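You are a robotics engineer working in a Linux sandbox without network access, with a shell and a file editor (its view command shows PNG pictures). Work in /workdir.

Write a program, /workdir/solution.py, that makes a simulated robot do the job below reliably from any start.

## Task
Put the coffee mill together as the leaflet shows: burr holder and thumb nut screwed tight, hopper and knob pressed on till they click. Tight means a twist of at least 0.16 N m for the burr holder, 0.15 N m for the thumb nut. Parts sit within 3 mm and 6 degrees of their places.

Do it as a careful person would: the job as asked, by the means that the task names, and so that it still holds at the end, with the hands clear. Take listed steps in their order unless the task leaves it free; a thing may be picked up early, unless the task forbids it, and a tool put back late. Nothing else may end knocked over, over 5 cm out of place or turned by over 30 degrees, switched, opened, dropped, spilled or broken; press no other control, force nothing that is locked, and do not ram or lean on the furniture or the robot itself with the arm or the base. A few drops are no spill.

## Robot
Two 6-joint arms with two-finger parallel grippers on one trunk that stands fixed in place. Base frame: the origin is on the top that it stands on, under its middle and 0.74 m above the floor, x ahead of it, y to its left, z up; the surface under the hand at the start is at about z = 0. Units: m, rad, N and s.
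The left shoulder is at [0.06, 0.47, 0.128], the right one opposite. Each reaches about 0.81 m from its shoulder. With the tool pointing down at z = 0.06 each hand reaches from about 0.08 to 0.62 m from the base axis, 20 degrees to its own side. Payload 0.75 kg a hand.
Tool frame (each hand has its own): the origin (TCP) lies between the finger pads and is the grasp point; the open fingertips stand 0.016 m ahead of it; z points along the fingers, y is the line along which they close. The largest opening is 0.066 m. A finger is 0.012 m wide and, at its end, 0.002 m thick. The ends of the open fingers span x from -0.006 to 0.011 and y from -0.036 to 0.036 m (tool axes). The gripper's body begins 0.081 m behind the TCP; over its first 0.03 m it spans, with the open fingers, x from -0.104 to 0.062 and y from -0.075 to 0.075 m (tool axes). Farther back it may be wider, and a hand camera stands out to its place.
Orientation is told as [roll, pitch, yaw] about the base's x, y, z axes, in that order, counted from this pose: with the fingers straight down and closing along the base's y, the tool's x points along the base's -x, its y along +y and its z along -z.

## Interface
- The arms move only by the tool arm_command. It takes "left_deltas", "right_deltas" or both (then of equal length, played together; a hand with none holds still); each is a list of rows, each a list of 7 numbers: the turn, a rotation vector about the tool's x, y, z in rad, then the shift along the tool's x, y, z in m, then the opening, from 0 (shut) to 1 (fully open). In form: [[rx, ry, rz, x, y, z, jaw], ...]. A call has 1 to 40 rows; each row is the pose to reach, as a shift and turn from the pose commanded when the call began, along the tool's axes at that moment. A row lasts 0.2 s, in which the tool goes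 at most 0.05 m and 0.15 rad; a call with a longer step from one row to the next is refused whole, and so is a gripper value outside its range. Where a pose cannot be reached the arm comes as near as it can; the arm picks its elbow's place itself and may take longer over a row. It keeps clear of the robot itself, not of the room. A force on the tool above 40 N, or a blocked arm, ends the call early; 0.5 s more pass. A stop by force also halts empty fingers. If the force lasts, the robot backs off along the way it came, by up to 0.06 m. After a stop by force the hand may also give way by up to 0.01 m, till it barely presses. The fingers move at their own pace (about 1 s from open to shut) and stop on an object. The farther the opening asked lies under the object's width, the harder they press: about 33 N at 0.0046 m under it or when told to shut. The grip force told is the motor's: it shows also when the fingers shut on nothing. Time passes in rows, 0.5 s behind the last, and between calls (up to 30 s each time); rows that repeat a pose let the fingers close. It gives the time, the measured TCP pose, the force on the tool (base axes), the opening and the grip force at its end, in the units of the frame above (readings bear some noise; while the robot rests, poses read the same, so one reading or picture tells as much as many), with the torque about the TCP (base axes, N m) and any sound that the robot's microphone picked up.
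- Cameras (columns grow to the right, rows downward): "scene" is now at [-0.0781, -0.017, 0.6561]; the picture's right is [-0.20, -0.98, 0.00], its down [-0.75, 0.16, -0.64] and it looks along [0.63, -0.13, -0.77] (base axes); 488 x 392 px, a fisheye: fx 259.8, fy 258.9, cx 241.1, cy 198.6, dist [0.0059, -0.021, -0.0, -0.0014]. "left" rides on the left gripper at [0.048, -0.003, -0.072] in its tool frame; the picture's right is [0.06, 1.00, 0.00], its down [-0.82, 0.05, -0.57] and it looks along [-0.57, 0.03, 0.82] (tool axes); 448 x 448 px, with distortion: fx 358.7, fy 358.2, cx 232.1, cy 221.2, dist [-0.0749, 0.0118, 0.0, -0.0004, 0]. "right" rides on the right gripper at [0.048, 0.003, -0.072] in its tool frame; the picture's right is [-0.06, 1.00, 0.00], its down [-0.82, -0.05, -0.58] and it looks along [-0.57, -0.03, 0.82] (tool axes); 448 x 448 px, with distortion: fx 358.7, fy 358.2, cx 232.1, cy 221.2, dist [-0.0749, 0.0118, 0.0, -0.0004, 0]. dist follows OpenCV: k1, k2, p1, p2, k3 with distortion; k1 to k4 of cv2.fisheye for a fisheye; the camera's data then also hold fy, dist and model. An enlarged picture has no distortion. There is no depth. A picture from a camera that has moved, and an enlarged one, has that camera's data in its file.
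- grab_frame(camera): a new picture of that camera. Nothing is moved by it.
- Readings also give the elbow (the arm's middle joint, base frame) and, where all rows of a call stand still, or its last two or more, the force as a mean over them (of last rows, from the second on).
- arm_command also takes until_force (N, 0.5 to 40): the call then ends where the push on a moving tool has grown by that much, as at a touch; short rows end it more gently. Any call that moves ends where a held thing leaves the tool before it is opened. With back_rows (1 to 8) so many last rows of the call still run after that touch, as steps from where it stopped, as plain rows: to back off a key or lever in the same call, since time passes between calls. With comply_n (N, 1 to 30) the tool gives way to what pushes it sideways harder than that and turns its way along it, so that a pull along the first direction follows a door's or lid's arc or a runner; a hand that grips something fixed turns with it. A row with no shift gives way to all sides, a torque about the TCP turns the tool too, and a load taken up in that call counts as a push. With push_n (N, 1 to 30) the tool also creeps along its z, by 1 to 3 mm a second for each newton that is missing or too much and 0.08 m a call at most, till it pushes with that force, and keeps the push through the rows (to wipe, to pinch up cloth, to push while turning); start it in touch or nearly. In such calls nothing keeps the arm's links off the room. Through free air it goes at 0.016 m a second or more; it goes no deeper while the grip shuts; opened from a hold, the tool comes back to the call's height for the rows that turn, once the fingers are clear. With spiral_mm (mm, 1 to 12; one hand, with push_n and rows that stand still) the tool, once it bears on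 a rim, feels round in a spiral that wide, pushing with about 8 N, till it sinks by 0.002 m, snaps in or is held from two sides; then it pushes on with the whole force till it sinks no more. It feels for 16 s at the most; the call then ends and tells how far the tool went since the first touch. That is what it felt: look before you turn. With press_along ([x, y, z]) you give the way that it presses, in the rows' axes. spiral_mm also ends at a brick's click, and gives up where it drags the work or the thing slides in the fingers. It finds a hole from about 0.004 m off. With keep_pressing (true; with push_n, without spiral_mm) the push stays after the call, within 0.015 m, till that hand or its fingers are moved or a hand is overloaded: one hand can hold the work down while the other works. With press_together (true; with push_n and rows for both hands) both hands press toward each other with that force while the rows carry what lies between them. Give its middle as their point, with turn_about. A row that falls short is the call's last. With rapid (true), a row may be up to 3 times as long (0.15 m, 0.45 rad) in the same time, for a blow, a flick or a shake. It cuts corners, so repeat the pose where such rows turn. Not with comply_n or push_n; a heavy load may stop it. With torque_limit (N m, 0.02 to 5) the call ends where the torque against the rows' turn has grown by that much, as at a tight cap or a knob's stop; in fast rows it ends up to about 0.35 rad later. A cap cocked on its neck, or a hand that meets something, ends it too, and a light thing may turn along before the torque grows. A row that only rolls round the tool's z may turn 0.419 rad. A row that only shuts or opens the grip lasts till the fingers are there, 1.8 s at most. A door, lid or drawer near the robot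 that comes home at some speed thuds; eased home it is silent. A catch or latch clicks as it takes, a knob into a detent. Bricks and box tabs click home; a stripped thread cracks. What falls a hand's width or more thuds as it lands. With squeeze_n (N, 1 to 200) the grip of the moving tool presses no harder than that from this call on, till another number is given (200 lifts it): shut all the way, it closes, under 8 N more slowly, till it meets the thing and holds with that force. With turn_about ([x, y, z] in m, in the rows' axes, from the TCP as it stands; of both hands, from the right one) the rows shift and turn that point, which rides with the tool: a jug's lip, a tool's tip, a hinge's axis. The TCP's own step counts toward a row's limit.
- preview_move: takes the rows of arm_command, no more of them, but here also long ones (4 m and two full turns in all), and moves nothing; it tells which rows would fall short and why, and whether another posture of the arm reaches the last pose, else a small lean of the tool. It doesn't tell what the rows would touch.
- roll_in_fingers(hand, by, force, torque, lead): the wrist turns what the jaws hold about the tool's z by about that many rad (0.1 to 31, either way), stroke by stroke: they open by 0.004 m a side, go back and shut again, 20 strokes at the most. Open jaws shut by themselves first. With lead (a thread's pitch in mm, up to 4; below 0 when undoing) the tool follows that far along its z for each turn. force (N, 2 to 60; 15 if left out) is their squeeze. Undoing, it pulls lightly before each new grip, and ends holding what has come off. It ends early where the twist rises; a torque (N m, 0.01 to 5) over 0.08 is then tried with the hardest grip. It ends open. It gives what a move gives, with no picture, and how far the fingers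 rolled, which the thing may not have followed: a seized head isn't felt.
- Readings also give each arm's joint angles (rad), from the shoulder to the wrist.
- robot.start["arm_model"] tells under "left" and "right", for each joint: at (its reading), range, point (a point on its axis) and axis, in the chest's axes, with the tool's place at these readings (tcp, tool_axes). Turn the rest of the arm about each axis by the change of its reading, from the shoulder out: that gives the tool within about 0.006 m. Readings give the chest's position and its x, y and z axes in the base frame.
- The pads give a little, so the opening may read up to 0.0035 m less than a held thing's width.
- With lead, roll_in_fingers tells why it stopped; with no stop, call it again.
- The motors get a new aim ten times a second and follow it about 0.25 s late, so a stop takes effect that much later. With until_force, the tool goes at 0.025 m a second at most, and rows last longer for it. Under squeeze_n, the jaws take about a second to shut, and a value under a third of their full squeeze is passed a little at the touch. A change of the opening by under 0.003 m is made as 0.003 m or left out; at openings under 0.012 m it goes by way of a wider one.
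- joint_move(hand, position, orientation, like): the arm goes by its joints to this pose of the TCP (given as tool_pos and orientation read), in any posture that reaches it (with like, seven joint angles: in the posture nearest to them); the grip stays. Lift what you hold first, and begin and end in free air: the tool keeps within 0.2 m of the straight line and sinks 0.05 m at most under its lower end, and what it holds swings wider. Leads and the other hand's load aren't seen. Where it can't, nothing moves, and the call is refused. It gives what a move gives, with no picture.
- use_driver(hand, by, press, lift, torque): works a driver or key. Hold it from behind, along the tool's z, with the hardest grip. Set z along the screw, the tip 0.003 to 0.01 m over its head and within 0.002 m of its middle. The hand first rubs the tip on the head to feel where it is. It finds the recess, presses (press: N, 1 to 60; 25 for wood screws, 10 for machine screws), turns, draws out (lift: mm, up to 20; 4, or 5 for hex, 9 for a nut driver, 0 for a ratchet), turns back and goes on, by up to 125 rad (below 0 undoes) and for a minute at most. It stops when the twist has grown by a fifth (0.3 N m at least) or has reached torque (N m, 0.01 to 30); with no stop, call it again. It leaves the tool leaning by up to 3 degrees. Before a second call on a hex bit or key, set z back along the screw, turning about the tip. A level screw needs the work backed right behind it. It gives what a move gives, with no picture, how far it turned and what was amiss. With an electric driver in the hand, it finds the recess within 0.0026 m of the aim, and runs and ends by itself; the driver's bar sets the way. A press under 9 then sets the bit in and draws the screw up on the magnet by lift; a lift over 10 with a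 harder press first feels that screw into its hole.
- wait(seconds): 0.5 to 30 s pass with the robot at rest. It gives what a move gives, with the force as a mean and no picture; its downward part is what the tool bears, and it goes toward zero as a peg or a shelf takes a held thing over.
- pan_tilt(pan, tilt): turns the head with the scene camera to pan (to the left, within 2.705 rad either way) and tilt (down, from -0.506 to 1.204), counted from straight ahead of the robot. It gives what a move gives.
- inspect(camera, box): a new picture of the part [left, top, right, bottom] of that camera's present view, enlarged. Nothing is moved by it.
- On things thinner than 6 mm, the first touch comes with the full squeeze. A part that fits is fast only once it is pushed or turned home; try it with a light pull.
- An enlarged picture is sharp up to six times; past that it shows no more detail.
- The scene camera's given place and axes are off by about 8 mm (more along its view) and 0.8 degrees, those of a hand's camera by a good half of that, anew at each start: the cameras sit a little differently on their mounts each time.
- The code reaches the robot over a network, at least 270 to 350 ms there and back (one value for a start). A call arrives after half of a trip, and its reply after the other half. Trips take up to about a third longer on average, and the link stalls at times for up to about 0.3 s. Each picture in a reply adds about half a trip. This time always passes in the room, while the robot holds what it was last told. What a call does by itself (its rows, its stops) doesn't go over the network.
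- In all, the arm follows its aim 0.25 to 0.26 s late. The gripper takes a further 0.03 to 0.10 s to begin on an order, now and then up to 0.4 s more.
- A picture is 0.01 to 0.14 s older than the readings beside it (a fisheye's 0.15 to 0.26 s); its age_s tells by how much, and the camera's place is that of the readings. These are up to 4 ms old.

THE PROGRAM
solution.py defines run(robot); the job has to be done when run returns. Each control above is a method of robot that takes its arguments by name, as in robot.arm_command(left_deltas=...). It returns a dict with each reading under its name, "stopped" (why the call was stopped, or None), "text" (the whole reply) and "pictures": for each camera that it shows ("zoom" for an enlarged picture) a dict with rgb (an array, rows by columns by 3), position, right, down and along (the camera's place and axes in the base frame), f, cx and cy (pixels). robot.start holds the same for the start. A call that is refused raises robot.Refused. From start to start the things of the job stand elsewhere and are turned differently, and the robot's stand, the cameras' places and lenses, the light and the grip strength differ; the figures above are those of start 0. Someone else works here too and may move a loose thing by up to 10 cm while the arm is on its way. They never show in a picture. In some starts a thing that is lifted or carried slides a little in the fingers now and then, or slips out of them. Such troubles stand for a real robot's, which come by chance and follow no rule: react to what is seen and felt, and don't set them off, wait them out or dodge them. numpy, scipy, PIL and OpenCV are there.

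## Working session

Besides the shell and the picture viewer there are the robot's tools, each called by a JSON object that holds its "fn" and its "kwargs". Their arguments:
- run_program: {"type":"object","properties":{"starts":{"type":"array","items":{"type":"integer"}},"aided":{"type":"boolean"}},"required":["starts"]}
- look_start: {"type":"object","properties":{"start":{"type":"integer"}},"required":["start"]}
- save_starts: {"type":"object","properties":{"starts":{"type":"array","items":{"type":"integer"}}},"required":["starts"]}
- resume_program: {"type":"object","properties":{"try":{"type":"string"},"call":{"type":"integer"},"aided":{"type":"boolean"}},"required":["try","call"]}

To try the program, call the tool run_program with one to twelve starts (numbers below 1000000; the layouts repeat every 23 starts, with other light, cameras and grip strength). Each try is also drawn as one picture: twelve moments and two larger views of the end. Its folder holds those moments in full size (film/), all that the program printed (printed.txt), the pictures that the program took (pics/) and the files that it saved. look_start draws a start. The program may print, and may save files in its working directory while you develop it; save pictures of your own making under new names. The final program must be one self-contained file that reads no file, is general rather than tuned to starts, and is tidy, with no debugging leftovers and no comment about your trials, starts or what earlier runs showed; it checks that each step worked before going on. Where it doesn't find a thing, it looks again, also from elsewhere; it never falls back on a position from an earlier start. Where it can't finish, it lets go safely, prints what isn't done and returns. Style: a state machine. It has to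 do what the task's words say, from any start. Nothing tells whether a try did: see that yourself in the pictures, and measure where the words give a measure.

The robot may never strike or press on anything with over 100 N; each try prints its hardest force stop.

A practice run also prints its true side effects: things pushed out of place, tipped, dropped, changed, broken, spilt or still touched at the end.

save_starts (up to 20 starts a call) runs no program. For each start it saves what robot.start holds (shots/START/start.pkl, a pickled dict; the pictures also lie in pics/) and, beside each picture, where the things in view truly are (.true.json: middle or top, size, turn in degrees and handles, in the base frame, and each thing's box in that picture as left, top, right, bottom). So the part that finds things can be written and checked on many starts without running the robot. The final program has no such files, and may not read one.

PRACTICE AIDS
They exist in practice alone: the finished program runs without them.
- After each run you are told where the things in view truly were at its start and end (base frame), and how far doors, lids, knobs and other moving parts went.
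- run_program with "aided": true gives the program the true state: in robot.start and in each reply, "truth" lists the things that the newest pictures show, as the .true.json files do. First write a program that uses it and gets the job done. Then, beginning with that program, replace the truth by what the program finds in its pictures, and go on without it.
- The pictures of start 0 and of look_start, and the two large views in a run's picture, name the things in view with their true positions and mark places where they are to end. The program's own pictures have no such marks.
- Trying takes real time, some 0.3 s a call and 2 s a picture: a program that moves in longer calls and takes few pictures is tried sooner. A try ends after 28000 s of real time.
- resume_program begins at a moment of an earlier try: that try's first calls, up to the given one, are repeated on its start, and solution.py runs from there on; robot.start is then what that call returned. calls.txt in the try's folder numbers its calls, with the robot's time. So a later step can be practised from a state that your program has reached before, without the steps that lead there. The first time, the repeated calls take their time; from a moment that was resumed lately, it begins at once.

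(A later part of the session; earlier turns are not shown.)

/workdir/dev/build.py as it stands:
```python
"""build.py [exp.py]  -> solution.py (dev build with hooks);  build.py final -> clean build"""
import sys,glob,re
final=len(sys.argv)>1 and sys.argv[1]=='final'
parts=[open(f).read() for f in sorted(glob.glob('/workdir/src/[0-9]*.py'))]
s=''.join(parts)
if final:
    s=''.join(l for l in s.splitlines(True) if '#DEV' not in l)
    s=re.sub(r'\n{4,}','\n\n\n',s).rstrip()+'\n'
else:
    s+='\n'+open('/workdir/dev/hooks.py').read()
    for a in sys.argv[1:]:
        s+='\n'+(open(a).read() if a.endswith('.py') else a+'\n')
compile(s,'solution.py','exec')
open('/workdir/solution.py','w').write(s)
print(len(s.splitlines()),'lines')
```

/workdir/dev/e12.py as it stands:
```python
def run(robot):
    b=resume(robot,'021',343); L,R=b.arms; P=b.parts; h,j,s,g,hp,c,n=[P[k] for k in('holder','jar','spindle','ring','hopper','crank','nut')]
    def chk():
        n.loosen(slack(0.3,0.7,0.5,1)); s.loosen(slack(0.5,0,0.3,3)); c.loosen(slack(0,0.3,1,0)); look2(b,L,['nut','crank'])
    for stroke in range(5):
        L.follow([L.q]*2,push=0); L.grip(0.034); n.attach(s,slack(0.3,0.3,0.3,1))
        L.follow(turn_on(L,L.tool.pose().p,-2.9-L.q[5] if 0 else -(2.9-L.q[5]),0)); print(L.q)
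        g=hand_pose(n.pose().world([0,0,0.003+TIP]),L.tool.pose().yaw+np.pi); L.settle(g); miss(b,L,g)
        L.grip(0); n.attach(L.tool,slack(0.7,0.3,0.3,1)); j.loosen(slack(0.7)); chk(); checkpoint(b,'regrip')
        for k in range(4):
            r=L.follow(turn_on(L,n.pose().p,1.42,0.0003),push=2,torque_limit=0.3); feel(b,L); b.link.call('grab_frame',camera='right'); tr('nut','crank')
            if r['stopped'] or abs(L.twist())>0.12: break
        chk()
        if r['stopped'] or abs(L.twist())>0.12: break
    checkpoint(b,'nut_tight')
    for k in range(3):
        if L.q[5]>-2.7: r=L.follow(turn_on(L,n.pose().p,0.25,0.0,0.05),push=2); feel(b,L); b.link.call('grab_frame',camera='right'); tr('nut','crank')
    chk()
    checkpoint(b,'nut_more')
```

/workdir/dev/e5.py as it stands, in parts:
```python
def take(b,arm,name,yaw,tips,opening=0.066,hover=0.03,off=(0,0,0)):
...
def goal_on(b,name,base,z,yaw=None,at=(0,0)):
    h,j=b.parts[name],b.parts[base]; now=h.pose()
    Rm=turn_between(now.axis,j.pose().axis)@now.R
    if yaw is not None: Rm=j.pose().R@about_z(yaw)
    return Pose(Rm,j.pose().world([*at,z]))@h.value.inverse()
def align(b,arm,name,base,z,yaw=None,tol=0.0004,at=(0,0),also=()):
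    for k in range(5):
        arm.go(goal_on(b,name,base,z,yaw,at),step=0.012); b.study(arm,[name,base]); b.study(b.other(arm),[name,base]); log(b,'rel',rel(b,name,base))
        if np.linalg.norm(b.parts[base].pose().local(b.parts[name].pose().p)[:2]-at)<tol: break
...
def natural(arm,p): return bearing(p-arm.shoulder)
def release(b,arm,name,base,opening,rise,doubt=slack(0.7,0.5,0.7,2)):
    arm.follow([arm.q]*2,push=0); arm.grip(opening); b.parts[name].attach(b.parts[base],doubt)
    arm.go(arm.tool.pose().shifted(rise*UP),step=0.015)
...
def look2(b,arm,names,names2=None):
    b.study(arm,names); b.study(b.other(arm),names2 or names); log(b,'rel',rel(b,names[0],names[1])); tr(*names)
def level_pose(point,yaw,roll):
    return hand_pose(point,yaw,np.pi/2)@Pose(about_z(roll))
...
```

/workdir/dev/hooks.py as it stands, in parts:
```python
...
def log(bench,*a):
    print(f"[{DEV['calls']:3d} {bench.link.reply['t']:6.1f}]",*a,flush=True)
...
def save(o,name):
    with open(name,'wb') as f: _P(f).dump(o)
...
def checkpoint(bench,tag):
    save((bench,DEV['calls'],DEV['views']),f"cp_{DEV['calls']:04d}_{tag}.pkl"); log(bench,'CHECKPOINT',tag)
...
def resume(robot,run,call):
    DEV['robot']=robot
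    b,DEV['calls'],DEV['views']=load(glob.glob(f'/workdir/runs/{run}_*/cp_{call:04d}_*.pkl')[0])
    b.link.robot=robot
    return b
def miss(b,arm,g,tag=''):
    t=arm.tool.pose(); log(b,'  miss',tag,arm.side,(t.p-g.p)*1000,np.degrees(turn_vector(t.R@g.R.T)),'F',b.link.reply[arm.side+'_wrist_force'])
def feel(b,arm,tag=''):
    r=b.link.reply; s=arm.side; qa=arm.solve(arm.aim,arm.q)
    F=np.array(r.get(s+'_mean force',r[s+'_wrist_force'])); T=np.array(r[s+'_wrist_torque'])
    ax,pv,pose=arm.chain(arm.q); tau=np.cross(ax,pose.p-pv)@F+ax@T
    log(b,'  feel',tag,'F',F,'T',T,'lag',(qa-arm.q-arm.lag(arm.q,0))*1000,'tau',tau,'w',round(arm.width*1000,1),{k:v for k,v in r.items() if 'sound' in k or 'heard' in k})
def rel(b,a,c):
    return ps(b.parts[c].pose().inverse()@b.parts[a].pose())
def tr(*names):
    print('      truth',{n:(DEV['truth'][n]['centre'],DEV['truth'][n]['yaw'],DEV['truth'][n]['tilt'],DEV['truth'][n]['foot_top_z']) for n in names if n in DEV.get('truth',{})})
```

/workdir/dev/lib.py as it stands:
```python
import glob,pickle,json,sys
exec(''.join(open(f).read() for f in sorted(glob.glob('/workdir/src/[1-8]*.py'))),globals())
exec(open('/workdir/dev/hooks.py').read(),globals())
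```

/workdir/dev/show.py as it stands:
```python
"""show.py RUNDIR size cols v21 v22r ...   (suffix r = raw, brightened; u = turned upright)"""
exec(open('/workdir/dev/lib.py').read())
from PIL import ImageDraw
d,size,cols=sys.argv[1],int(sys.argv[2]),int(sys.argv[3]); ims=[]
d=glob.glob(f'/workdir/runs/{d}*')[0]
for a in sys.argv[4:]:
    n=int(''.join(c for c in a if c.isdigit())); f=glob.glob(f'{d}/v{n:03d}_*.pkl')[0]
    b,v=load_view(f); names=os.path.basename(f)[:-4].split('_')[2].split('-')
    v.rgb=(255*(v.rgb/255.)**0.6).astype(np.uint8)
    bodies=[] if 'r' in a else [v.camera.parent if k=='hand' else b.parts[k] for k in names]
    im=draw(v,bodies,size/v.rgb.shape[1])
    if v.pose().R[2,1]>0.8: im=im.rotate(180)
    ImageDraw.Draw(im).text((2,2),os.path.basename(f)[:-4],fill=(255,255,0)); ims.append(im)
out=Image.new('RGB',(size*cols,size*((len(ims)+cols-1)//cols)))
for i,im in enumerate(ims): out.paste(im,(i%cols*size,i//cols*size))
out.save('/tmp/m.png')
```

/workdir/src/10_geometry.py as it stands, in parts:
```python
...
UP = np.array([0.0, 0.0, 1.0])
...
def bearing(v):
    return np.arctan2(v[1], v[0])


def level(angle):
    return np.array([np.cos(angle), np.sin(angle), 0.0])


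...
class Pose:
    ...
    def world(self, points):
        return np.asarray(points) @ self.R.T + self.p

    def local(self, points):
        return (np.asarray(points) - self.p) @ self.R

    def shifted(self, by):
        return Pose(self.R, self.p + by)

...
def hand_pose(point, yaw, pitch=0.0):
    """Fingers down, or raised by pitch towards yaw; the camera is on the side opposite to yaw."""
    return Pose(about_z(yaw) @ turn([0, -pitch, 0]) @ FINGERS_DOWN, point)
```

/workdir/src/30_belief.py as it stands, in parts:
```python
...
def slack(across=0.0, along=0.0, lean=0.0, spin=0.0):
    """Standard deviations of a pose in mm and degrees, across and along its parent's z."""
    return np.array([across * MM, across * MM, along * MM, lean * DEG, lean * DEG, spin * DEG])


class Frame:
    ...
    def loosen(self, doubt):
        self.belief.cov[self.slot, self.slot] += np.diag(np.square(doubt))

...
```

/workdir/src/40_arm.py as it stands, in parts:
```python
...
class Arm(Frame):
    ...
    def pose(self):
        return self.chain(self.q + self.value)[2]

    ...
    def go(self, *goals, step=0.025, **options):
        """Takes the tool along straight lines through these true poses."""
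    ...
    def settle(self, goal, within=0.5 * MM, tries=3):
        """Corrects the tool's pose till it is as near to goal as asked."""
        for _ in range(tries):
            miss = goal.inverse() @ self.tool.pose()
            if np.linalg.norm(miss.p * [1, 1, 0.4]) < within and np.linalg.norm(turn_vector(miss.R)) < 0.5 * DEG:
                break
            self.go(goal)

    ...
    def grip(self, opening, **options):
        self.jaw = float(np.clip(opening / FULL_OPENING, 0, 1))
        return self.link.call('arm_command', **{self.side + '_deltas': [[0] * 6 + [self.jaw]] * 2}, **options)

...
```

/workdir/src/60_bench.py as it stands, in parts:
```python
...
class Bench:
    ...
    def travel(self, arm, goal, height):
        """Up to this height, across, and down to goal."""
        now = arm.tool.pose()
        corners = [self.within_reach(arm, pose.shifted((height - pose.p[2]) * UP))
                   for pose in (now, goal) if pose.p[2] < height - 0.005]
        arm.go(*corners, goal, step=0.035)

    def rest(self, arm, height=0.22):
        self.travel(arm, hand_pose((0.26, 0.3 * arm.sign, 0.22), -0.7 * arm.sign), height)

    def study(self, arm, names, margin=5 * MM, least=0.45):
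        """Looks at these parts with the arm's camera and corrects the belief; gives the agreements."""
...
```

{"fn": "resume_program", "kwargs": {"try": "021_start2", "call": 343, "aided": true}}

```text
start 2: the program ran to its end; ended at 882 s after 104 calls; force stops 0; side effects: mill crank is still touched; mill nut is still touched; picture: runs/022_start2/film.png
truly, at the start (base frame, m): coffee mill jar middle [0.295, -0.132, 0.036], turned 67.0 degrees; mill spindle middle [0.403, -0.272, 0.045], turned 73.0 degrees; ring burr middle [0.372, 0.181, 0.015], turned 142.0 degrees; mill crank middle [0.305, -0.294, 0.017], turned -103.0 degrees; burr holder middle [0.323, 0.071, 0.019], turned 112.0 degrees; mill hopper middle [0.373, -0.357, 0.029], turned 73.0 degrees; thumb nut middle [0.407, 0.102, 0.013], turned 112.0 degrees; crank knob middle [0.286, 0.153, 0.021], turned 112.0 degrees; dish tray middle [0.346, 0.125, 0.006], turned -68.0 degrees; dish tray middle [0.345, -0.306, 0.006], turned -107.0 degrees; leaflet middle [0.592, -0.2, 0.133], turned -86.0 degrees
truly, at the end (base frame, m): coffee mill jar middle [0.162, 0.004, 0.036], turned 64.0 degrees; mill spindle middle [0.163, 0.003, 0.118], turned 47.0 degrees; ring burr middle [0.162, 0.004, 0.087], turned -143.0 degrees; mill crank middle [0.136, -0.029, 0.145], turned -130.0 degrees; burr holder middle [0.162, 0.004, 0.074], turned 37.0 degrees; mill hopper middle [0.162, 0.004, 0.102], turned 52.0 degrees; thumb nut middle [0.162, 0.003, 0.156], turned 131.0 degrees; dish tray middle [0.346, 0.125, 0.006], turned -68.0 degrees; dish tray middle [0.345, -0.306, 0.006], turned -107.0 degrees
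0.1] v175_r_nut-crank [0.7, 0.58] [1.5, 0.2, 19.7] lean [0.2, -0.2] yaw -167.5 | [0.3, 0.0, 55.8] lean [-5.4, -0.3] yaw 179.2
[435  860.1] rel [-0.2, 0.1, 13.5] lean [-5.5, 0.2] yaw -151.1
      truth {'nut': ([0.163, 0.003, 0.157], 97.0, 1, [0.148, 0.166]), 'crank': ([0.137, -0.03, 0.143], -129.0, 7, [0.124, 0.162])}
[435  860.1] CHECKPOINT regrip
[436  866.0]   feel  F [-1.1  2.4  0.6] T [-0.01  0.02  0.04] lag [-1.66  9.76  0.86  1.53 -0.44  0.01] tau [ 0.21 -0.39  0.36  0.13  0.51  0.04] w 22.4 {}
      truth {'nut': ([0.161, 0.003, 0.157], 15.0, 1, [0.148, 0.166]), 'crank': ([0.136, -0.029, 0.144], -129.0, 6, [0.126, 0.162])}
[438  870.1]   feel  F [ 1.5 -1.   4.5] T [0.02 0.03 0.03] lag [ 0.41  8.07  4.54  0.34 -0.41 -3.98] tau [-0.62 -2.07 -1.58 -0.25 -0.22  0.03] w 22.4 {}
      truth {'nut': ([0.162, 0.004, 0.157], -66.0, 1, [0.147, 0.166]), 'crank': ([0.136, -0.028, 0.144], -129.0, 5, [0.127, 0.162])}
[440  874.2]   feel  F [ 0.9 -5.1  7.9] T [0.29 0.09 0.05] lag [ 0.3   8.14  2.48  0.25  1.12 -3.2 ] tau [ 0.07 -3.26 -3.13  0.02 -0.71  0.04] w 22.4 {}
      truth {'nut': ([0.162, 0.003, 0.156], -148.0, 0, [0.147, 0.165]), 'crank': ([0.136, -0.028, 0.145], -129.0, 4, [0.129, 0.161])}
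[442  878.2]   feel  F [-0.8  2.7  1.7] T [-0.07  0.   -0.01] lag [-0.39  8.55  4.5   1.86 -1.03 -1.33] tau [ 0.09 -0.98  0.02  0.05  0.5  -0.01] w 22.4 {}
      truth {'nut': ([0.162, 0.003, 0.156], 131.0, 0, [0.147, 0.165]), 'crank': ([0.136, -0.029, 0.145], -130.0, 3, [0.13, 0.161])}
[444  878.2] v176_l_nut-crank [0.84, 0.84] [1.5, -0.1, 19.9] lean [-0.1, -0.4] yaw -167.5 | [0.3, 0.0, 55.8] lean [-5.0, 0.8] yaw 179.3
[445  878.2] v177_r_nut-crank [0.89, 0.64] [1.4, -0.1, 20.1] lean [0.1, -0.3] yaw -167.5 | [0.3, 0.0, 56.3] lean [-3.3, 0.4] yaw 179.3
[445  878.2] rel [-0.3, 0.1, 12.3] lean [-3.7, 0.7] yaw -114.9
      truth {'nut': ([0.162, 0.003, 0.156], 131.0, 0, [0.147, 0.165]), 'crank': ([0.136, -0.029, 0.145], -130.0, 3, [0.13, 0.161])}
[445  878.2] CHECKPOINT nut_tight
[446  878.2] v178_l_nut-crank [0.83, 0.86] [1.4, -0.1, 20.1] lean [-0.2, -0.3] yaw -167.5 | [0.3, 0.0, 56.2] lean [-3.5, 1.3] yaw 179.3
[447  878.2] v179_r_nut-crank [0.91, 0.64] [1.3, -0.1, 20.2] lean [-0.1, -0.3] yaw -167.5 | [0.3, 0.0, 56.3] lean [-3.3, 0.5] yaw 179.3
[447  878.2] rel [-0.3, 0.1, 12.3] lean [-3.7, 0.7] yaw -114.9
      truth {'nut': ([0.162, 0.003, 0.156], 131.0, 0, [0.147, 0.165]), 'crank': ([0.136, -0.029, 0.145], -130.0, 3, [0.13, 0.161])}
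[447  878.2] CHECKPOINT nut_more
```

```bash
cd /workdir; dev/p 022 ' v1' 200 | sed 's/lag.*tau/tau/'
```

```text
[ 1.36 0.43 1.15 -0.03 1.59 2.9 ]
[350 692.0] miss left [ 0.14 0. -0.23] [-0.09 -0.07 -0. ] F [0.8, -1.8, -0.3]
[353 693.5] rel [0.7, 0.4, 18.2] lean [-1.4, -0.6] yaw 65.6
 truth {'nut': ([0.161, 0.004, 0.162], -59.0, 1, [0.152, 0.171]), 'crank': ([0.136, -0.028, 0.144], -127.0, 7, [0.124, 0.163])}
[353 693.5] CHECKPOINT regrip
[354 699.6] feel F [-0.3 1.6 0.5] T [-0.08 0. 0.03] tau [-0.06 -0.38 0.11 0.01 0.25 0.03] w 22.4 {}
 truth {'nut': ([0.16, 0.004, 0.161], -140.0, 2, [0.151, 0.17]), 'crank': ([0.135, -0.028, 0.144], -128.0, 5, [0.127, 0.162])}
[356 703.8] feel F [0.5 4.1 0.5] T [-0.21 -0.05 0.02] tau [-0.69 -0.62 0.44 -0.28 0.57 0.03] w 22.4 {}
 truth {'nut': ([0.16, 0.005, 0.16], 139.0, 1, [0.151, 0.169]), 'crank': ([0.136, -0.027, 0.146], -128.0, 3, [0.13, 0.161])}
[358 708.0] feel F [0.3 0.2 0.6] T [-0.05 -0.05 0. ] tau [-0.16 -0.35 -0.21 -0.11 -0.03 0. ] w 22.4 {}
 truth {'nut': ([0.161, 0.005, 0.16], 58.0, 1, [0.151, 0.169]), 'crank': ([0.136, -0.027, 0.146], -128.0, 2, [0.132, 0.161])}
[360 712.0] feel F [-0.8 5.4 0. ] T [-0.14 -0.03 0.03] tau [-0.23 -0.37 1. -0.07 0.95 0.03] w 22.4 {}
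 truth {'nut': ([0.161, 0.006, 0.16], -23.0, 1, [0.151, 0.169]), 'crank': ([0.136, -0.027, 0.147], -128.0, 1, [0.134, 0.161])}
[363 712.0] rel [-0.2, 0.4, 16.2] lean [-0.8, 0.5] yaw 102.9
 truth {'nut': ([0.161, 0.006, 0.16], -23.0, 1, [0.151, 0.169]), 'crank': ([0.136, -0.027, 0.148], -128.0, 1, [0.134, 0.161])}
[ 1.36 0.41 1.19 -0.02 1.55 2.9 ]
[371 734.9] miss left [-0.77 0.01 0.48] [ 0.03 -0.06 0.04] F [-1.8, 4.5, -3.2]
[374 736.3] rel [0.9, 0.0, 16.5] lean [-0.7, 0.2] yaw 100.6
 truth {'nut': ([0.161, 0.004, 0.16], -18.0, 2, [0.151, 0.17]), 'crank': ([0.136, -0.029, 0.143], -128.0, 8, [0.123, 0.163])}
[374 736.3] CHECKPOINT regrip
[375 741.9] feel F [-0.1 -2.7 3.3] T [ 0.05 0.03 -0.03] tau [ 0.37 -1.4 -1.46 0.14 -0.46 -0.03] w 22.8 {}
 truth {'nut': ([0.161, 0.004, 0.159], -99.0, 1, [0.15, 0.169]), 'crank': ([0.136, -0.028, 0.144], -128.0, 6, [0.126, 0.162])}
[377 746.3] feel F [-0.3 1.4 2.7] T [0.01 0.03 0.01] tau [-0.02 -1.33 -0.49 0.01 0.31 0.01] w 22.8 {}
 truth {'nut': ([0.161, 0.005, 0.159], 179.0, 1, [0.15, 0.168]), 'crank': ([0.136, -0.028, 0.144], -128.0, 5, [0.127, 0.162])}
[379 750.5] feel F [-0.1 3.9 -0.1] T [-0.04 -0.04 0.01] tau [-0.37 -0.16 0.78 -0.17 0.72 0.01] w 22.8 {}
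 truth {'nut': ([0.162, 0.005, 0.159], 98.0, 0, [0.15, 0.168]), 'crank': ([0.136, -0.027, 0.145], -128.0, 4, [0.128, 0.161])}
[381 754.7] feel F [-1. 3.3 -0.1] T [-0.06 -0.08 0.01] tau [ 0.1 -0.17 0.67 -0.01 0.61 0.01] w 22.8 {}
 truth {'nut': ([0.162, 0.005, 0.159], 16.0, 0, [0.15, 0.168]), 'crank': ([0.137, -0.028, 0.145], -129.0, 4, [0.129, 0.161])}
[384 754.7] rel [-0.5, 0.2, 15.0] lean [-3.7, 0.3] yaw 138.8
 truth {'nut': ([0.162, 0.005, 0.159], 16.0, 0, [0.15, 0.168]), 'crank': ([0.137, -0.028, 0.145], -129.0, 4, [0.129, 0.161])}
[ 1.35 0.41 1.19 -0.02 1.55 2.9 ]
[391 776.1] miss left [-0.16 -0.41 -0.38] [-0.09 -0.07 -0.12] F [1.0, -3.2, 1.5]
[394 777.5] rel [0.2, 0.0, 15.5] lean [-3.6, -0.5] yaw 136.6
 truth {'nut': ([0.162, 0.003, 0.159], 20.0, 2, [0.15, 0.168]), 'crank': ([0.137, -0.029, 0.143], -128.0, 7, [0.123, 0.162])}
[394 777.5] CHECKPOINT regrip
[395 783.4] feel F [-1. 3.2 0.6] T [-0.03 0.02 0.01] tau [ 0.11 -0.44 0.5 0.08 0.64 0.01] w 22.8 {}
 truth {'nut': ([0.16, 0.004, 0.159], -62.0, 2, [0.149, 0.168]), 'crank': ([0.135, -0.028, 0.144], -128.0, 7, [0.125, 0.162])}
[397 787.6] feel F [0.4 0.2 3.1] T [ 0.07 0. -0.01] tau [-0.2 -1.41 -0.83 -0.12 0.1 -0.01] w 22.8 {}
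 truth {'nut': ([0.161, 0.005, 0.158], -143.0, 1, [0.149, 0.168]), 'crank': ([0.136, -0.027, 0.145], -128.0, 5, [0.128, 0.162])}
[399 791.8] feel F [ 0.7 -1.5 3.2] T [ 0.01 -0.07 0. ] tau [-0.16 -1.46 -1.29 -0.17 -0.32 0. ] w 22.8 {}
 truth {'nut': ([0.162, 0.005, 0.158], 136.0, 1, [0.149, 0.167]), 'crank': ([0.137, -0.027, 0.145], -129.0, 4, [0.129, 0.162])}
[401 796.0] feel F [-0.6 0.4 2.9] T [-0.02 -0.15 0.04] tau [ 0.19 -1.44 -0.81 -0.06 0.06 0.04] w 22.8 {}
 truth {'nut': ([0.163, 0.004, 0.158], 55.0, 0, [0.149, 0.167]), 'crank': ([0.137, -0.028, 0.145], -129.0, 4, [0.129, 0.161])}
[404 796.0] rel [-0.5, 0.2, 14.6] lean [-3.3, 0.4] yaw 174.1
 truth {'nut': ([0.163, 0.004, 0.158], 55.0, 0, [0.149, 0.167]), 'crank': ([0.137, -0.028, 0.145], -129.0, 4, [0.129, 0.161])}
[ 1.35 0.41 1.2 -0.02 1.54 2.9 ]
[412 818.5] miss left [-0.03 0.44 -0.52] [ 0.02 -0.02 -0.19] F [-1.0, 3.5, -2.9]
[415 820.0] rel [-0.5, 1.0, 15.1] lean [-3.5, 1.5] yaw 172.5
 truth {'nut': ([0.163, 0.003, 0.158], 58.0, 1, [0.149, 0.168]), 'crank': ([0.137, -0.029, 0.144], -128.0, 7, [0.124, 0.163])}
[415 820.0] CHECKPOINT regrip
[416 825.8] feel F [-0.4 2.6 0.7] T [-0.04 -0.03 0.05] tau [-0.14 -0.48 0.3 -0.06 0.48 0.05] w 22.4 {}
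 truth {'nut': ([0.161, 0.004, 0.158], -23.0, 1, [0.148, 0.167]), 'crank': ([0.136, -0.028, 0.144], -128.0, 6, [0.126, 0.162])}
[418 829.7] feel F [ 1.9 -2.5 6.3] T [0.12 0.07 0. ] tau [-0.61 -2.75 -2.34 -0.26 -0.42 -0. ] w 22.4 {}
 truth {'nut': ([0.162, 0.005, 0.157], -104.0, 0, [0.148, 0.166]), 'crank': ([0.136, -0.027, 0.145], -128.0, 4, [0.128, 0.161])}
[420 833.7] feel F [ 0.3 -1.7 3.7] T [0.03 0.02 0.07] tau [-0.03 -1.66 -1.43 0.01 -0.3 0.07] w 22.4 {}
 truth {'nut': ([0.162, 0.005, 0.157], 175.0, 0, [0.148, 0.166]), 'crank': ([0.137, -0.027, 0.145], -129.0, 4, [0.128, 0.161])}
[422 837.9] feel F [ 1. -2. 2.7] T [ 0.01 -0.03 0.03] tau [-0.28 -1.19 -1.26 -0.15 -0.42 0.03] w 22.4 {}
 truth {'nut': ([0.162, 0.004, 0.157], 94.0, 0, [0.148, 0.166]), 'crank': ([0.137, -0.028, 0.145], -129.0, 4, [0.129, 0.161])}
[425 837.9] rel [-0.6, 0.3, 13.7] lean [-3.7, 1.1] yaw -150.9
 truth {'nut': ([0.162, 0.004, 0.157], 94.0, 0, [0.148, 0.166]), 'crank': ([0.137, -0.028, 0.145], -129.0, 4, [0.129, 0.161])}
[ 1.36 0.42 1.19 -0.03 1.55 2.9 ]
[432 858.6] miss left [0.3 0.22 0.28] [ 0.13 -0.07 -0.07] F [-1.3, 4.8, -2.9]
[435 860.1] rel [-0.2, 0.1, 13.5] lean [-5.5, 0.2] yaw -151.1
 truth {'nut': ([0.163, 0.003, 0.157], 97.0, 1, [0.148, 0.166]), 'crank': ([0.137, -0.03, 0.143], -129.0, 7, [0.124, 0.162])}
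[435 860.1] CHECKPOINT regrip
[436 866.0] feel F [-1.1 2.4 0.6] T [-0.01 0.02 0.04] tau [ 0.21 -0.39 0.36 0.13 0.51 0.04] w 22.4 {}
 truth {'nut': ([0.161, 0.003, 0.157], 15.0, 1, [0.148, 0.166]), 'crank': ([0.136, -0.029, 0.144], -129.0, 6, [0.126, 0.162])}
[438 870.1] feel F [ 1.5 -1. 4.5] T [0.02 0.03 0.03] tau [-0.62 -2.07 -1.58 -0.25 -0.22 0.03] w 22.4 {}
 truth {'nut': ([0.162, 0.004, 0.157], -66.0, 1, [0.147, 0.166]), 'crank': ([0.136, -0.028, 0.144], -129.0, 5, [0.127, 0.162])}
[440 874.2] feel F [ 0.9 -5.1 7.9] T [0.29 0.09 0.05] tau [ 0.07 -3.26 -3.13 0.02 -0.71 0.04] w 22.4 {}
 truth {'nut': ([0.162, 0.003, 0.156], -148.0, 0, [0.147, 0.165]), 'crank': ([0.136, -0.028, 0.145], -129.0, 4, [0.129, 0.161])}
[442 878.2] feel F [-0.8 2.7 1.7] T [-0.07 0. -0.01] tau [ 0.09 -0.98 0.02 0.05 0.5 -0.01] w 22.4 {}
 truth {'nut': ([0.162, 0.003, 0.156], 131.0, 0, [0.147, 0.165]), 'crank': ([0.136, -0.029, 0.145], -130.0, 3, [0.13, 0.161])}
[445 878.2] rel [-0.3, 0.1, 12.3] lean [-3.7, 0.7] yaw -114.9
 truth {'nut': ([0.162, 0.003, 0.156], 131.0, 0, [0.147, 0.165]), 'crank': ([0.136, -0.029, 0.145], -130.0, 3, [0.13, 0.161])}
[445 878.2] CHECKPOINT nut_tight
[447 878.2] rel [-0.3, 0.1, 12.3] lean [-3.7, 0.7] yaw -114.9
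 truth {'nut': ([0.162, 0.003, 0.156], 131.0, 0, [0.147, 0.165]), 'crank': ([0.136, -0.029, 0.145], -130.0, 3, [0.13, 0.161])}
[447 878.2] CHECKPOINT nut_more
```

```bash
cd /workdir; sed -i "s/resume(robot,'021',343)/resume(robot,'022',447)/; s/range(5):/range(3):/" dev/e12.py; ls runs/022*/cp*; python3 dev/build.py dev/e5.py dev/e12.py
```

```text
runs/022_start2/cp_0353_regrip.pkl
runs/022_start2/cp_0374_regrip.pkl
runs/022_start2/cp_0394_regrip.pkl
runs/022_start2/cp_0415_regrip.pkl
runs/022_start2/cp_0435_regrip.pkl
runs/022_start2/cp_0445_nut_tight.pkl
runs/022_start2/cp_0447_nut_more.pkl
968 lines
```

{"fn": "resume_program", "kwargs": {"try": "022_start2", "call": 447, "aided": true}}

```text
start 2: the program ran to its end; ended at 967 s after 43 calls; force stops 0; side effects: mill crank is still touched; mill nut is still touched; picture: runs/023_start2/film.png
truly, at the start (base frame, m): coffee mill jar middle [0.295, -0.132, 0.036], turned 67.0 degrees; mill spindle middle [0.403, -0.272, 0.045], turned 73.0 degrees; ring burr middle [0.372, 0.181, 0.015], turned 142.0 degrees; mill crank middle [0.305, -0.294, 0.017], turned -103.0 degrees; burr holder middle [0.323, 0.071, 0.019], turned 112.0 degrees; mill hopper middle [0.373, -0.357, 0.029], turned 73.0 degrees; thumb nut middle [0.407, 0.102, 0.013], turned 112.0 degrees; crank knob middle [0.286, 0.153, 0.021], turned 112.0 degrees; dish tray middle [0.346, 0.125, 0.006], turned -68.0 degrees; dish tray middle [0.345, -0.306, 0.006], turned -107.0 degrees; leaflet middle [0.592, -0.2, 0.133], turned -86.0 degrees
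truly, at the end (base frame, m): coffee mill jar middle [0.164, 0.001, 0.037], turned 64.0 degrees; mill spindle middle [0.167, -0.002, 0.119], turned 37.0 degrees; ring burr middle [0.165, 0.0, 0.088], turned -143.0 degrees; mill crank middle [0.138, -0.03, 0.148], turned -138.0 degrees; burr holder middle [0.165, 0.0, 0.075], turned 37.0 degrees; mill hopper middle [0.166, 0.0, 0.102], turned 52.0 degrees; thumb nut middle [0.168, -0.003, 0.156], turned 102.0 degrees; crank knob middle [0.286, 0.153, 0.021], turned 112.0 degrees; dish tray middle [0.346, 0.125, 0.006], turned -68.0 degrees; dish tray middle [0.345, -0.306, 0.006], turned -107.0 degrees
4] rel [0.1, 0.2, 12.3] lean [-0.9, 0.2] yaw -80.4
      truth {'nut': ([0.163, 0.002, 0.155], 167.0, 1, [0.146, 0.165]), 'crank': ([0.137, -0.029, 0.147], -130.0, 1, [0.134, 0.161])}
[477  944.4] CHECKPOINT regrip
      stopped: stopped in row 13 (left hand): the torque grew by the amount asked; the commanded pose is now the measured one
[479  953.5]   feel  F [-0.7  2.6  0.9] T [-0.16 -0.08  0.02] lag [-0.57  0.47 -0.78  0.97  0.3  -2.61] tau [ 0.02 -0.7   0.13 -0.02  0.37  0.02] w 22.4 {}
      truth {'nut': ([0.164, 0.002, 0.155], 107.0, 0, [0.146, 0.164]), 'crank': ([0.136, -0.028, 0.147], -133.0, 0, [0.134, 0.16])}
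[481  953.5] v186_l_nut-crank [0.83, 0.86] [-0.4, 0.3, 18.5] lean [-0.4, -0.9] yaw 122.7 | [0.3, 0.0, 55.8] lean [-0.4, -0.4] yaw 179.3
[482  953.5] v187_r_nut-crank [0.85, 0.71] [-0.4, 0.3, 18.4] lean [-0.3, -0.7] yaw 122.6 | [0.3, 0.0, 56.1] lean [-0.5, -0.4] yaw 179.2
[482  953.5] rel [-0.0, -0.1, 12.1] lean [-0.2, 0.2] yaw -157.1
      truth {'nut': ([0.164, 0.002, 0.155], 107.0, 0, [0.146, 0.164]), 'crank': ([0.136, -0.028, 0.147], -133.0, 0, [0.134, 0.161])}
[482  953.5] CHECKPOINT nut_tight
[483  959.0]   feel  F [-0.5  1.9 -0.9] T [-0.04  0.04  0.09] lag [-0.61  8.48  4.36 -2.18 -0.55 -4.5 ] tau [-0.06  0.33  0.65  0.07  0.36  0.09] w 22.4 {}
      truth {'nut': ([0.165, 0.002, 0.155], 105.0, 1, [0.146, 0.165]), 'crank': ([0.137, -0.027, 0.148], -134.0, 1, [0.134, 0.161])}
[485  962.0]   feel  F [-0.5 -3.6  6.6] T [ 0.25 -0.03  0.24] lag [ -0.32   7.81   5.78  -2.94  -0.49 -14.1 ] tau [ 0.38 -2.79 -2.44  0.15 -0.42  0.24] w 22.0 {}
      truth {'nut': ([0.167, 0.0, 0.155], 104.0, 1, [0.146, 0.165]), 'crank': ([0.137, -0.028, 0.148], -136.0, 1, [0.134, 0.161])}
[487  965.0]   feel  F [-0.6 -2.2  6.4] T [ 0.09 -0.02  0.05] lag [-0.22  5.25  9.52 -1.29 -5.43 -0.94] tau [ 0.46 -2.9  -2.24  0.15 -0.3   0.05] w 20.5 {}
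      truth {'nut': ([0.168, -0.003, 0.156], 102.0, 3, [0.146, 0.166]), 'crank': ([0.138, -0.03, 0.148], -138.0, 2, [0.134, 0.162])}
[489  965.0] v188_l_nut-crank [0.42, 0.33] [-0.4, 0.3, 18.4] lean [-0.3, -0.7] yaw 122.6 | [0.3, 0.0, 56.1] lean [-0.5, -0.4] yaw 179.2
[490  965.0] v189_r_nut-crank [0.3, 0.2] [-0.4, 0.3, 18.4] lean [-0.3, -0.7] yaw 122.6 | [0.3, 0.0, 56.1] lean [-0.5, -0.4] yaw 179.2
[490  965.0] rel [2.4, -0.3, 13.0] lean [0.1, 0.4] yaw 161.1
      truth {'nut': ([0.168, -0.003, 0.156], 102.0, 2, [0.146, 0.166]), 'crank': ([0.138, -0.03, 0.148], -138.0, 2, [0.134, 0.162])}
[490  965.0] CHECKPOINT nut_more
```

```bash
cd /workdir; dev/p 023 ' v[12]' 200 | sed 's/lag.*tau/tau/' | head -30
```

```text
[ 1.36 0.42 1.19 -0.03 1.54 2.9 ]
[454 900.8] miss left [0.1 0.15 1.03] [-0.1 -0.28 0.03] F [0.4, 2.1, -1.2]
[457 902.2] rel [-0.3, 0.1, 12.3] lean [-3.7, 0.3] yaw -115.6
 truth {'nut': ([0.163, 0.003, 0.156], 132.0, 0, [0.147, 0.165]), 'crank': ([0.137, -0.029, 0.146], -129.0, 3, [0.13, 0.161])}
[457 902.2] CHECKPOINT regrip
[458 908.3] feel F [-0.4 1.6 2.2] T [0.04 0.06 0.01] tau [ 0. -1.06 -0.26 0.05 0.39 0.01] w 22.8 {}
 truth {'nut': ([0.162, 0.003, 0.156], 51.0, 1, [0.147, 0.165]), 'crank': ([0.136, -0.029, 0.146], -129.0, 2, [0.131, 0.161])}
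[460 912.7] feel F [ 1.5 -3.7 5.8] T [0.15 0.06 0. ] tau [-0.3 -2.46 -2.39 -0.14 -0.61 -0. ] w 22.8 {}
 truth {'nut': ([0.163, 0.003, 0.156], -31.0, 0, [0.146, 0.165]), 'crank': ([0.137, -0.028, 0.146], -130.0, 1, [0.132, 0.161])}
[462 917.0] feel F [-0.1 -1.7 6.2] T [0.11 0.07 0.05] tau [ 0.18 -2.77 -2.06 0.1 -0.18 0.05] w 22.8 {}
 truth {'nut': ([0.163, 0.002, 0.155], -112.0, 1, [0.146, 0.164]), 'crank': ([0.136, -0.029, 0.147], -130.0, 1, [0.133, 0.16])}
[464 921.6] feel F [ 0.6 -0.6 3.5] T [0.04 0.01 0.09] tau [-0.3 -1.6 -1.15 -0.11 -0.09 0.09] w 22.8 {}
 truth {'nut': ([0.163, 0.002, 0.155], 167.0, 1, [0.146, 0.164]), 'crank': ([0.136, -0.029, 0.147], -131.0, 1, [0.133, 0.16])}
[467 921.6] rel [-0.2, 0.3, 12.0] lean [-1.2, 0.7] yaw -79.3
 truth {'nut': ([0.163, 0.002, 0.155], 167.0, 1, [0.146, 0.164]), 'crank': ([0.136, -0.029, 0.147], -131.0, 1, [0.133, 0.16])}
[ 1.36 0.43 1.17 -0.03 1.55 2.9 ]
[474 943.0] miss left [ 0.31 -0.22 -0.54] [ 0.01 -0.16 0.01] F [-0.6, 0.2, -1.7]
[477 944.4] rel [0.1, 0.2, 12.3] lean [-0.9, 0.2] yaw -80.4
 truth {'nut': ([0.163, 0.002, 0.155], 167.0, 1, [0.146, 0.165]), 'crank': ([0.137, -0.029, 0.147], -130.0, 1, [0.134, 0.161])}
[477 944.4] CHECKPOINT regrip
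 stopped: stopped in row 13 (left hand): the torque grew by the amount asked; the commanded pose is now the measured one
[479 953.5] feel F [-0.7 2.6 0.9] T [-0.16 -0.08 0.02] tau [ 0.02 -0.7 0.13 -0.02 0.37 0.02] w 22.4 {}
 truth {'nut': ([0.164, 0.002, 0.155], 107.0, 0, [0.146, 0.164]), 'crank': ([0.136, -0.028, 0.147], -133.0, 0, [0.134, 0.16])}
[482 953.5] rel [-0.0, -0.1, 12.1] lean [-0.2, 0.2] yaw -157.1
 truth {'nut': ([0.164, 0.002, 0.155], 107.0, 0, [0.146, 0.164]), 'crank': ([0.136, -0.028, 0.147], -133.0, 0, [0.134, 0.161])}
[482 953.5] CHECKPOINT nut_tight
[483 959.0] feel F [-0.5 1.9 -0.9] T [-0.04 0.04 0.09] tau [-0.06 0.33 0.65 0.07 0.36 0.09] w 22.4 {}
 truth {'nut': ([0.165, 0.002, 0.155], 105.0, 1, [0.146, 0.165]), 'crank': ([0.137, -0.027, 0.148], -134.0, 1, [0.134, 0.161])}
[485 962.0] feel F [-0.5 -3.6 6.6] T [ 0.25 -0.03 0.24] tau [ 0.38 -2.79 -2.44 0.15 -0.42 0.24] w 22.0 {}
 truth {'nut': ([0.167, 0.0, 0.155], 104.0, 1, [0.146, 0.165]), 'crank': ([0.137, -0.028, 0.148], -136.0, 1, [0.134, 0.161])}
```

```bash
cd /workdir; grep -i -E "heard|crack|sound" runs/02[123]*/replies.txt | head -3; cat > dev/e13.py <<'E'
def run(robot):
    b=resume(robot,'023',482); L,R=b.arms; P=b.parts; h,j,s,g,hp,c,n,k=[P[k] for k in('holder','jar','spindle','ring','hopper','crank','nut','knob')]
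    release(b,L,'nut','spindle',0.04,0.04); j.loosen(slack(1.5)); s.loosen(slack(0.5,0,0.5,3)); b.study(L,['nut','crank','hopper'])
    out=bearing(-R.tool.pose().axis)
    def lv(back,side=0,up=0,roll=0): return level_pose(c.pose().world([0.0796,0,0.008])+level(out)*back+level(out+np.pi/2)*side+up*UP,out+np.pi,roll)
    cam=level_pose(np.zeros(3),out+np.pi,np.pi/2).R[:,0]; roll=np.pi/2 if cam@level(out+np.pi/2)>0 else -np.pi/2
    R.grip(0.066); R.go(R.tool.pose().shifted(0.055*level(out))); R.go(lv(0.06,0,0.016,roll)); b.study(R,['crank','nut','hopper']); print(R.q); tr('crank','jar')
    take(b,L,'knob',natural(L,k.pose().p),0.017,0.05)
    pin=c.pose().world([0.0796,0,0])
    b.travel(L,hand_pose(pin+[0,0,0.085],natural(L,pin)),0.22); k.loosen(slack(1,1,1,3)); b.study(L,['knob','crank']); b.study(R,['knob','crank'])
    align(b,L,'knob','crank',0.029,at=(0.0796,0))
    checkpoint(b,'knob_above')
    for z in (0.022,0.016,0.012):
        L.go(goal_on(b,'knob','crank',z,at=(0.0796,0)),step=0.003,push=0); feel(b,L)
        k.loosen(slack(0.3,0.5,0.5,1)); c.loosen(slack(0.5,0.3,0.5,0.5)); look2(b,L,['knob','crank'])
    release(b,L,'knob','crank',0.05,0.05); look2(b,L,['knob','crank']); b.rest(L)
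    checkpoint(b,'knob_on')
    top=c.pose().local(k.pose().p)[2]+0.033
    g=lv(0.005,0,top/2-0.008,roll); R.go(g.shifted(0.03*level(out))); b.study(R,['knob','crank'])
    g=lv(0.005,0,top/2-0.008,roll); R.go(g,step=0.01); R.settle(g); miss(b,R,g); b.study(R,['knob','crank'])
    checkpoint(b,'knob_between')
    r=R.grip(0); feel(b,R); print(r['text'][-200:]); k.loosen(slack(0.3,2,0.5,1)); b.study(R,['knob','crank']); tr('knob','crank','jar')
    R.grip(0.066); R.go(g.shifted(0.06*level(out)));  k.loosen(slack(0.3,2,0.5,1)); b.study(R,['knob','crank']); tr('knob','crank','jar'); log(b,rel(b,'knob','crank'))
    checkpoint(b,'done')
E
python3 dev/build.py dev/e5.py dev/e13.py
```

```text
973 lines
```

{"fn": "resume_program", "kwargs": {"try": "023_start2", "call": 482, "aided": true}}

```text
start 2: the program crashed; ended at 1025 s after 38 calls; force stops 0; side effects: none; picture: runs/024_start2/film.png
truly, at the start (base frame, m): coffee mill jar middle [0.295, -0.132, 0.036], turned 67.0 degrees; mill spindle middle [0.403, -0.272, 0.045], turned 73.0 degrees; ring burr middle [0.372, 0.181, 0.015], turned 142.0 degrees; mill crank middle [0.305, -0.294, 0.017], turned -103.0 degrees; burr holder middle [0.323, 0.071, 0.019], turned 112.0 degrees; mill hopper middle [0.373, -0.357, 0.029], turned 73.0 degrees; thumb nut middle [0.407, 0.102, 0.013], turned 112.0 degrees; crank knob middle [0.286, 0.153, 0.021], turned 112.0 degrees; dish tray middle [0.346, 0.125, 0.006], turned -68.0 degrees; dish tray middle [0.345, -0.306, 0.006], turned -107.0 degrees; leaflet middle [0.592, -0.2, 0.133], turned -86.0 degrees
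truly, at the end (base frame, m): coffee mill jar middle [0.163, 0.003, 0.036], turned 63.0 degrees; mill spindle middle [0.163, 0.002, 0.118], turned 43.0 degrees; ring burr middle [0.163, 0.003, 0.087], turned -144.0 degrees; mill crank middle [0.135, -0.029, 0.147], turned -132.0 degrees; burr holder middle [0.163, 0.003, 0.074], turned 36.0 degrees; mill hopper middle [0.163, 0.003, 0.102], turned 51.0 degrees; thumb nut middle [0.162, 0.002, 0.155], turned 108.0 degrees; dish tray middle [0.346, 0.125, 0.006], turned -68.0 degrees; dish tray middle [0.345, -0.306, 0.006], turned -107.0 degrees
 -1.85 -0.01] w 0.0 {}
[511 1009.6] v199_l_knob-crank [0.44, 0.93] [-0.2, 0.8, 33.9] lean [-0.1, -0.3] yaw 13.1 | [0.2, -0.3, 55.8] lean [-0.4, -1.3] yaw 179.1
[512 1009.6] v200_r_knob-crank [0.14, 0.6] [-0.2, 0.8, 33.9] lean [-0.1, -0.3] yaw 13.1 | [0.0, -0.1, 55.8] lean [-0.5, -1.2] yaw 179.1
[512 1009.6] rel [80.4, -0.1, 17.1] lean [0.2, 0.6] yaw -145.3
      truth {'crank': ([0.135, -0.029, 0.147], -132.0, 1, [0.132, 0.161])}
[513 1013.8]   feel  F [-0.1  5.2 -2.4] T [-0.11  0.03 -0.02] lag [ -0.41   6.42 -13.81  -1.13   6.57   0.12] tau [-0.2   0.88  1.3  -0.01  0.92 -0.02] w 0.0 {}
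[514 1013.8] v201_l_knob-crank [0.42, 0.92] [-0.2, 0.8, 33.9] lean [-0.1, -0.3] yaw 13.1 | [0.2, -0.1, 55.8] lean [-0.4, -0.8] yaw 179.0
[515 1013.8] v202_r_knob-crank [0.14, 0.62] [-0.2, 0.8, 33.9] lean [-0.1, -0.3] yaw 13.1 | [0.2, -0.0, 55.7] lean [-0.4, -1.4] yaw 179.1
[515 1013.8] rel [79.6, -0.7, 15.4] lean [0.0, -0.0] yaw -145.2
      truth {'crank': ([0.135, -0.029, 0.147], -132.0, 1, [0.132, 0.161])}
[516 1018.3]   feel  F [-0.1 -4.5  1.9] T [0.13 0.04 0.  ] lag [-1.19 -1.92  6.24  1.23 -4.4  -1.13] tau [ 0.29 -0.64 -1.05  0.11 -0.75 -0.01] w 0.0 {}
[517 1018.3] v203_l_knob-crank [0.42, 0.95] [-0.2, 0.8, 33.9] lean [-0.1, -0.3] yaw 13.1 | [0.2, -0.2, 55.7] lean [-0.3, -1.0] yaw 179.0
[518 1018.3] v204_r_knob-crank [0.21, 0.63] [-0.2, 0.8, 33.9] lean [-0.1, -0.3] yaw 13.1 | [0.2, -0.1, 55.8] lean [-0.5, -1.0] yaw 179.1
[518 1018.3] rel [79.8, -0.2, 12.7] lean [-0.0, 0.4] yaw -145.2
      truth {'crank': ([0.135, -0.029, 0.147], -132.0, 1, [0.132, 0.161])}
Traceback (most recent call last):
  File "solution.py", line 965, in run
    release(b,L,'knob','crank',0.05,0.05); look2(b,L,['knob','crank']); b.rest(L)
    ~~~~~~~^^^^^^^^^^^^^^^^^^^^^^^^^^^^^^
  File "solution.py", line 936, in release
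    arm.go(arm.tool.pose().shifted(rise*UP),step=0.015)
    ~~~~~~^^^^^^^^^^^^^^^^^^^^^^^^^^^^^^^^^^^^^^^^^^^^^
  File "solution.py", line 670, in go
    path += self.line(start, q, goal, step, self.angles_for(goal))
            ~~~~~~~~~^^^^^^^^^^^^^^^^^^^^^^^^^^^^^^^^^^^^^^^^^^^^^
  File "solution.py", line 651, in line
    raise Trouble(f'the {self.side} hand cannot reach {np.round(goal.p, 3)}')
<run_path>.Trouble: the left hand cannot reach [ 0.11 -0.06  0.23]
```

```bash
cd /workdir; dev/p 024 'zzz' 200 | sed 's/lag.*tau/tau/' | head -32
```

```text
[486 961.2] v188_l_nut-crank-hopper [0.9, 0.69, 0.94] [0.3, -0.1, 68.8] lean [-0.4, -0.4] yaw 22.2 | [0.3, 0.0, 55.8] lean [0.0, -1.3] yaw 179.3 | [-0.1, -0.3, 16.7] lean [-0.1, -0.3] yaw 12.0
[490 971.6] v189_r_crank-nut-hopper [0.59, 0.92, 0.81] [0.3, 0.0, 55.8] lean [-0.5, -1.6] yaw 179.0 | [0.4, -0.2, 68.4] lean [-0.3, -0.3] yaw 22.2 | [-0.1, -0.3, 16.7] lean [-0.1, -0.3] yaw 12.0
[ 2. 0.04 2.64 1. -1.33 -1.99]
 truth {'crank': ([0.135, -0.029, 0.147], -132.0, 1, [0.132, 0.161]), 'jar': ([0.163, 0.003, 0.036], 63.0, 0, [0.0, 0.072])}
[492 978.9] v190_l_knob [0.01] [286.4, 150.4, 4.1] lean [-0.0, 0.0] yaw 112.0
[494 981.8] v191_l_knob [0.01] [286.4, 150.4, 4.1] lean [-0.0, 0.0] yaw 112.0
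[498 989.9] miss left [-0.22 -0.35 0.75] [-0.19 -0.08 -0.23] F [0.3, -0.4, -0.2]
[499 991.8] width 0.0
[500 991.8] v192_l_knob [0.03] [-0.2, 0.8, 33.9] lean [-0.1, -0.3] yaw 13.1
[502 997.6] v193_l_knob-crank [0.21, 0.85] [-0.2, 0.8, 33.9] lean [-0.1, -0.3] yaw 13.1 | [0.3, 0.0, 55.7] lean [-0.5, -1.5] yaw 179.0
[503 997.6] v194_r_knob-crank [0.21, 0.71] [-0.2, 0.8, 33.9] lean [-0.1, -0.3] yaw 13.1 | [0.3, 0.0, 55.8] lean [-0.5, -1.6] yaw 178.9
[505 1001.9] v195_l_knob-crank [0.27, 0.91] [-0.2, 0.8, 33.9] lean [-0.1, -0.3] yaw 13.1 | [0.3, 0.0, 55.7] lean [-0.5, -1.5] yaw 179.0
[506 1001.9] v196_r_knob-crank [0.18, 0.63] [-0.2, 0.8, 33.9] lean [-0.1, -0.3] yaw 13.1 | [0.3, 0.0, 55.8] lean [-0.5, -1.6] yaw 179.0
[506 1001.9] rel [79.2, 0.2, 29.8] lean [-0.1, 0.2] yaw -145.2
[508 1005.8] v197_l_knob-crank [0.37, 0.93] [-0.2, 0.8, 33.9] lean [-0.1, -0.3] yaw 13.1 | [0.3, 0.0, 55.8] lean [-0.5, -1.5] yaw 179.0
[509 1005.8] v198_r_knob-crank [0.19, 0.61] [-0.2, 0.8, 33.9] lean [-0.1, -0.3] yaw 13.1 | [0.3, 0.0, 55.8] lean [-0.5, -1.5] yaw 179.0
[509 1005.8] rel [79.8, 0.1, 21.3] lean [0.3, 0.5] yaw -145.2
[509 1005.8] CHECKPOINT knob_above
[510 1009.6] feel F [ 0.9 -10. 3.8] T [0.13 0.06 0. ] tau [ 0.05 -1.31 -2.25 0.03 -1.85 -0.01] w 0.0 {}
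[511 1009.6] v199_l_knob-crank [0.44, 0.93] [-0.2, 0.8, 33.9] lean [-0.1, -0.3] yaw 13.1 | [0.2, -0.3, 55.8] lean [-0.4, -1.3] yaw 179.1
[512 1009.6] v200_r_knob-crank [0.14, 0.6] [-0.2, 0.8, 33.9] lean [-0.1, -0.3] yaw 13.1 | [0.0, -0.1, 55.8] lean [-0.5, -1.2] yaw 179.1
[512 1009.6] rel [80.4, -0.1, 17.1] lean [0.2, 0.6] yaw -145.3
 truth {'crank': ([0.135, -0.029, 0.147], -132.0, 1, [0.132, 0.161])}
[513 1013.8] feel F [-0.1 5.2 -2.4] T [-0.11 0.03 -0.02] tau [-0.2 0.88 1.3 -0.01 0.92 -0.02] w 0.0 {}
[514 1013.8] v201_l_knob-crank [0.42, 0.92] [-0.2, 0.8, 33.9] lean [-0.1, -0.3] yaw 13.1 | [0.2, -0.1, 55.8] lean [-0.4, -0.8] yaw 179.0
[515 1013.8] v202_r_knob-crank [0.14, 0.62] [-0.2, 0.8, 33.9] lean [-0.1, -0.3] yaw 13.1 | [0.2, -0.0, 55.7] lean [-0.4, -1.4] yaw 179.1
[515 1013.8] rel [79.6, -0.7, 15.4] lean [0.0, -0.0] yaw -145.2
 truth {'crank': ([0.135, -0.029, 0.147], -132.0, 1, [0.132, 0.161])}
[516 1018.3] feel F [-0.1 -4.5 1.9] T [0.13 0.04 0. ] tau [ 0.29 -0.64 -1.05 0.11 -0.75 -0.01] w 0.0 {}
[517 1018.3] v203_l_knob-crank [0.42, 0.95] [-0.2, 0.8, 33.9] lean [-0.1, -0.3] yaw 13.1 | [0.2, -0.2, 55.7] lean [-0.3, -1.0] yaw 179.0
[518 1018.3] v204_r_knob-crank [0.21, 0.63] [-0.2, 0.8, 33.9] lean [-0.1, -0.3] yaw 13.1 | [0.2, -0.1, 55.8] lean [-0.5, -1.0] yaw 179.1
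[518 1018.3] rel [79.8, -0.2, 12.7] lean [-0.0, 0.4] yaw -145.2
```

```bash
cd /workdir; python3 dev/show.py 024 400 3 190 191 189; python3 - <<'E'
from PIL import Image
import glob
a=Image.open('/tmp/m.png'); f=Image.open('/workdir/runs/024_start2/film.png'); print(f.size)
f=f.crop((0,600,1280,1000)).resize((1200,375))
o=Image.new('RGB',(1200,775)); o.paste(a,(0,0)); o.paste(f,(0,400)); o.save('/tmp/m.png')
E
ls runs/024*/
```

```text
(1280, 1000)
calls.txt
cp_0509_knob_above.pkl
film
film.png
pics
printed.txt
replies.txt
solution.py
v188_l_nut-crank-hopper.jpg
v188_l_nut-crank-hopper.pkl
v189_r_crank-nut-hopper.jpg
v189_r_crank-nut-hopper.pkl
v190_l_knob.jpg
v190_l_knob.pkl
v191_l_knob.jpg
v191_l_knob.pkl
v192_l_knob.jpg
v192_l_knob.pkl
v193_l_knob-crank.jpg
v193_l_knob-crank.pkl
v194_r_knob-crank.jpg
v194_r_knob-crank.pkl
v195_l_knob-crank.jpg
v195_l_knob-crank.pkl
v196_r_knob-crank.jpg
v196_r_knob-crank.pkl
v197_l_knob-crank.jpg
v197_l_knob-crank.pkl
v198_r_knob-crank.jpg
v198_r_knob-crank.pkl
v199_l_knob-crank.jpg
v199_l_knob-crank.pkl
v200_r_knob-crank.jpg
v200_r_knob-crank.pkl
v201_l_knob-crank.jpg
v201_l_knob-crank.pkl
v202_r_knob-crank.jpg
v202_r_knob-crank.pkl
v203_l_knob-crank.jpg
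v203_l_knob-crank.pkl
v204_r_knob-crank.jpg
v204_r_knob-crank.pkl
```

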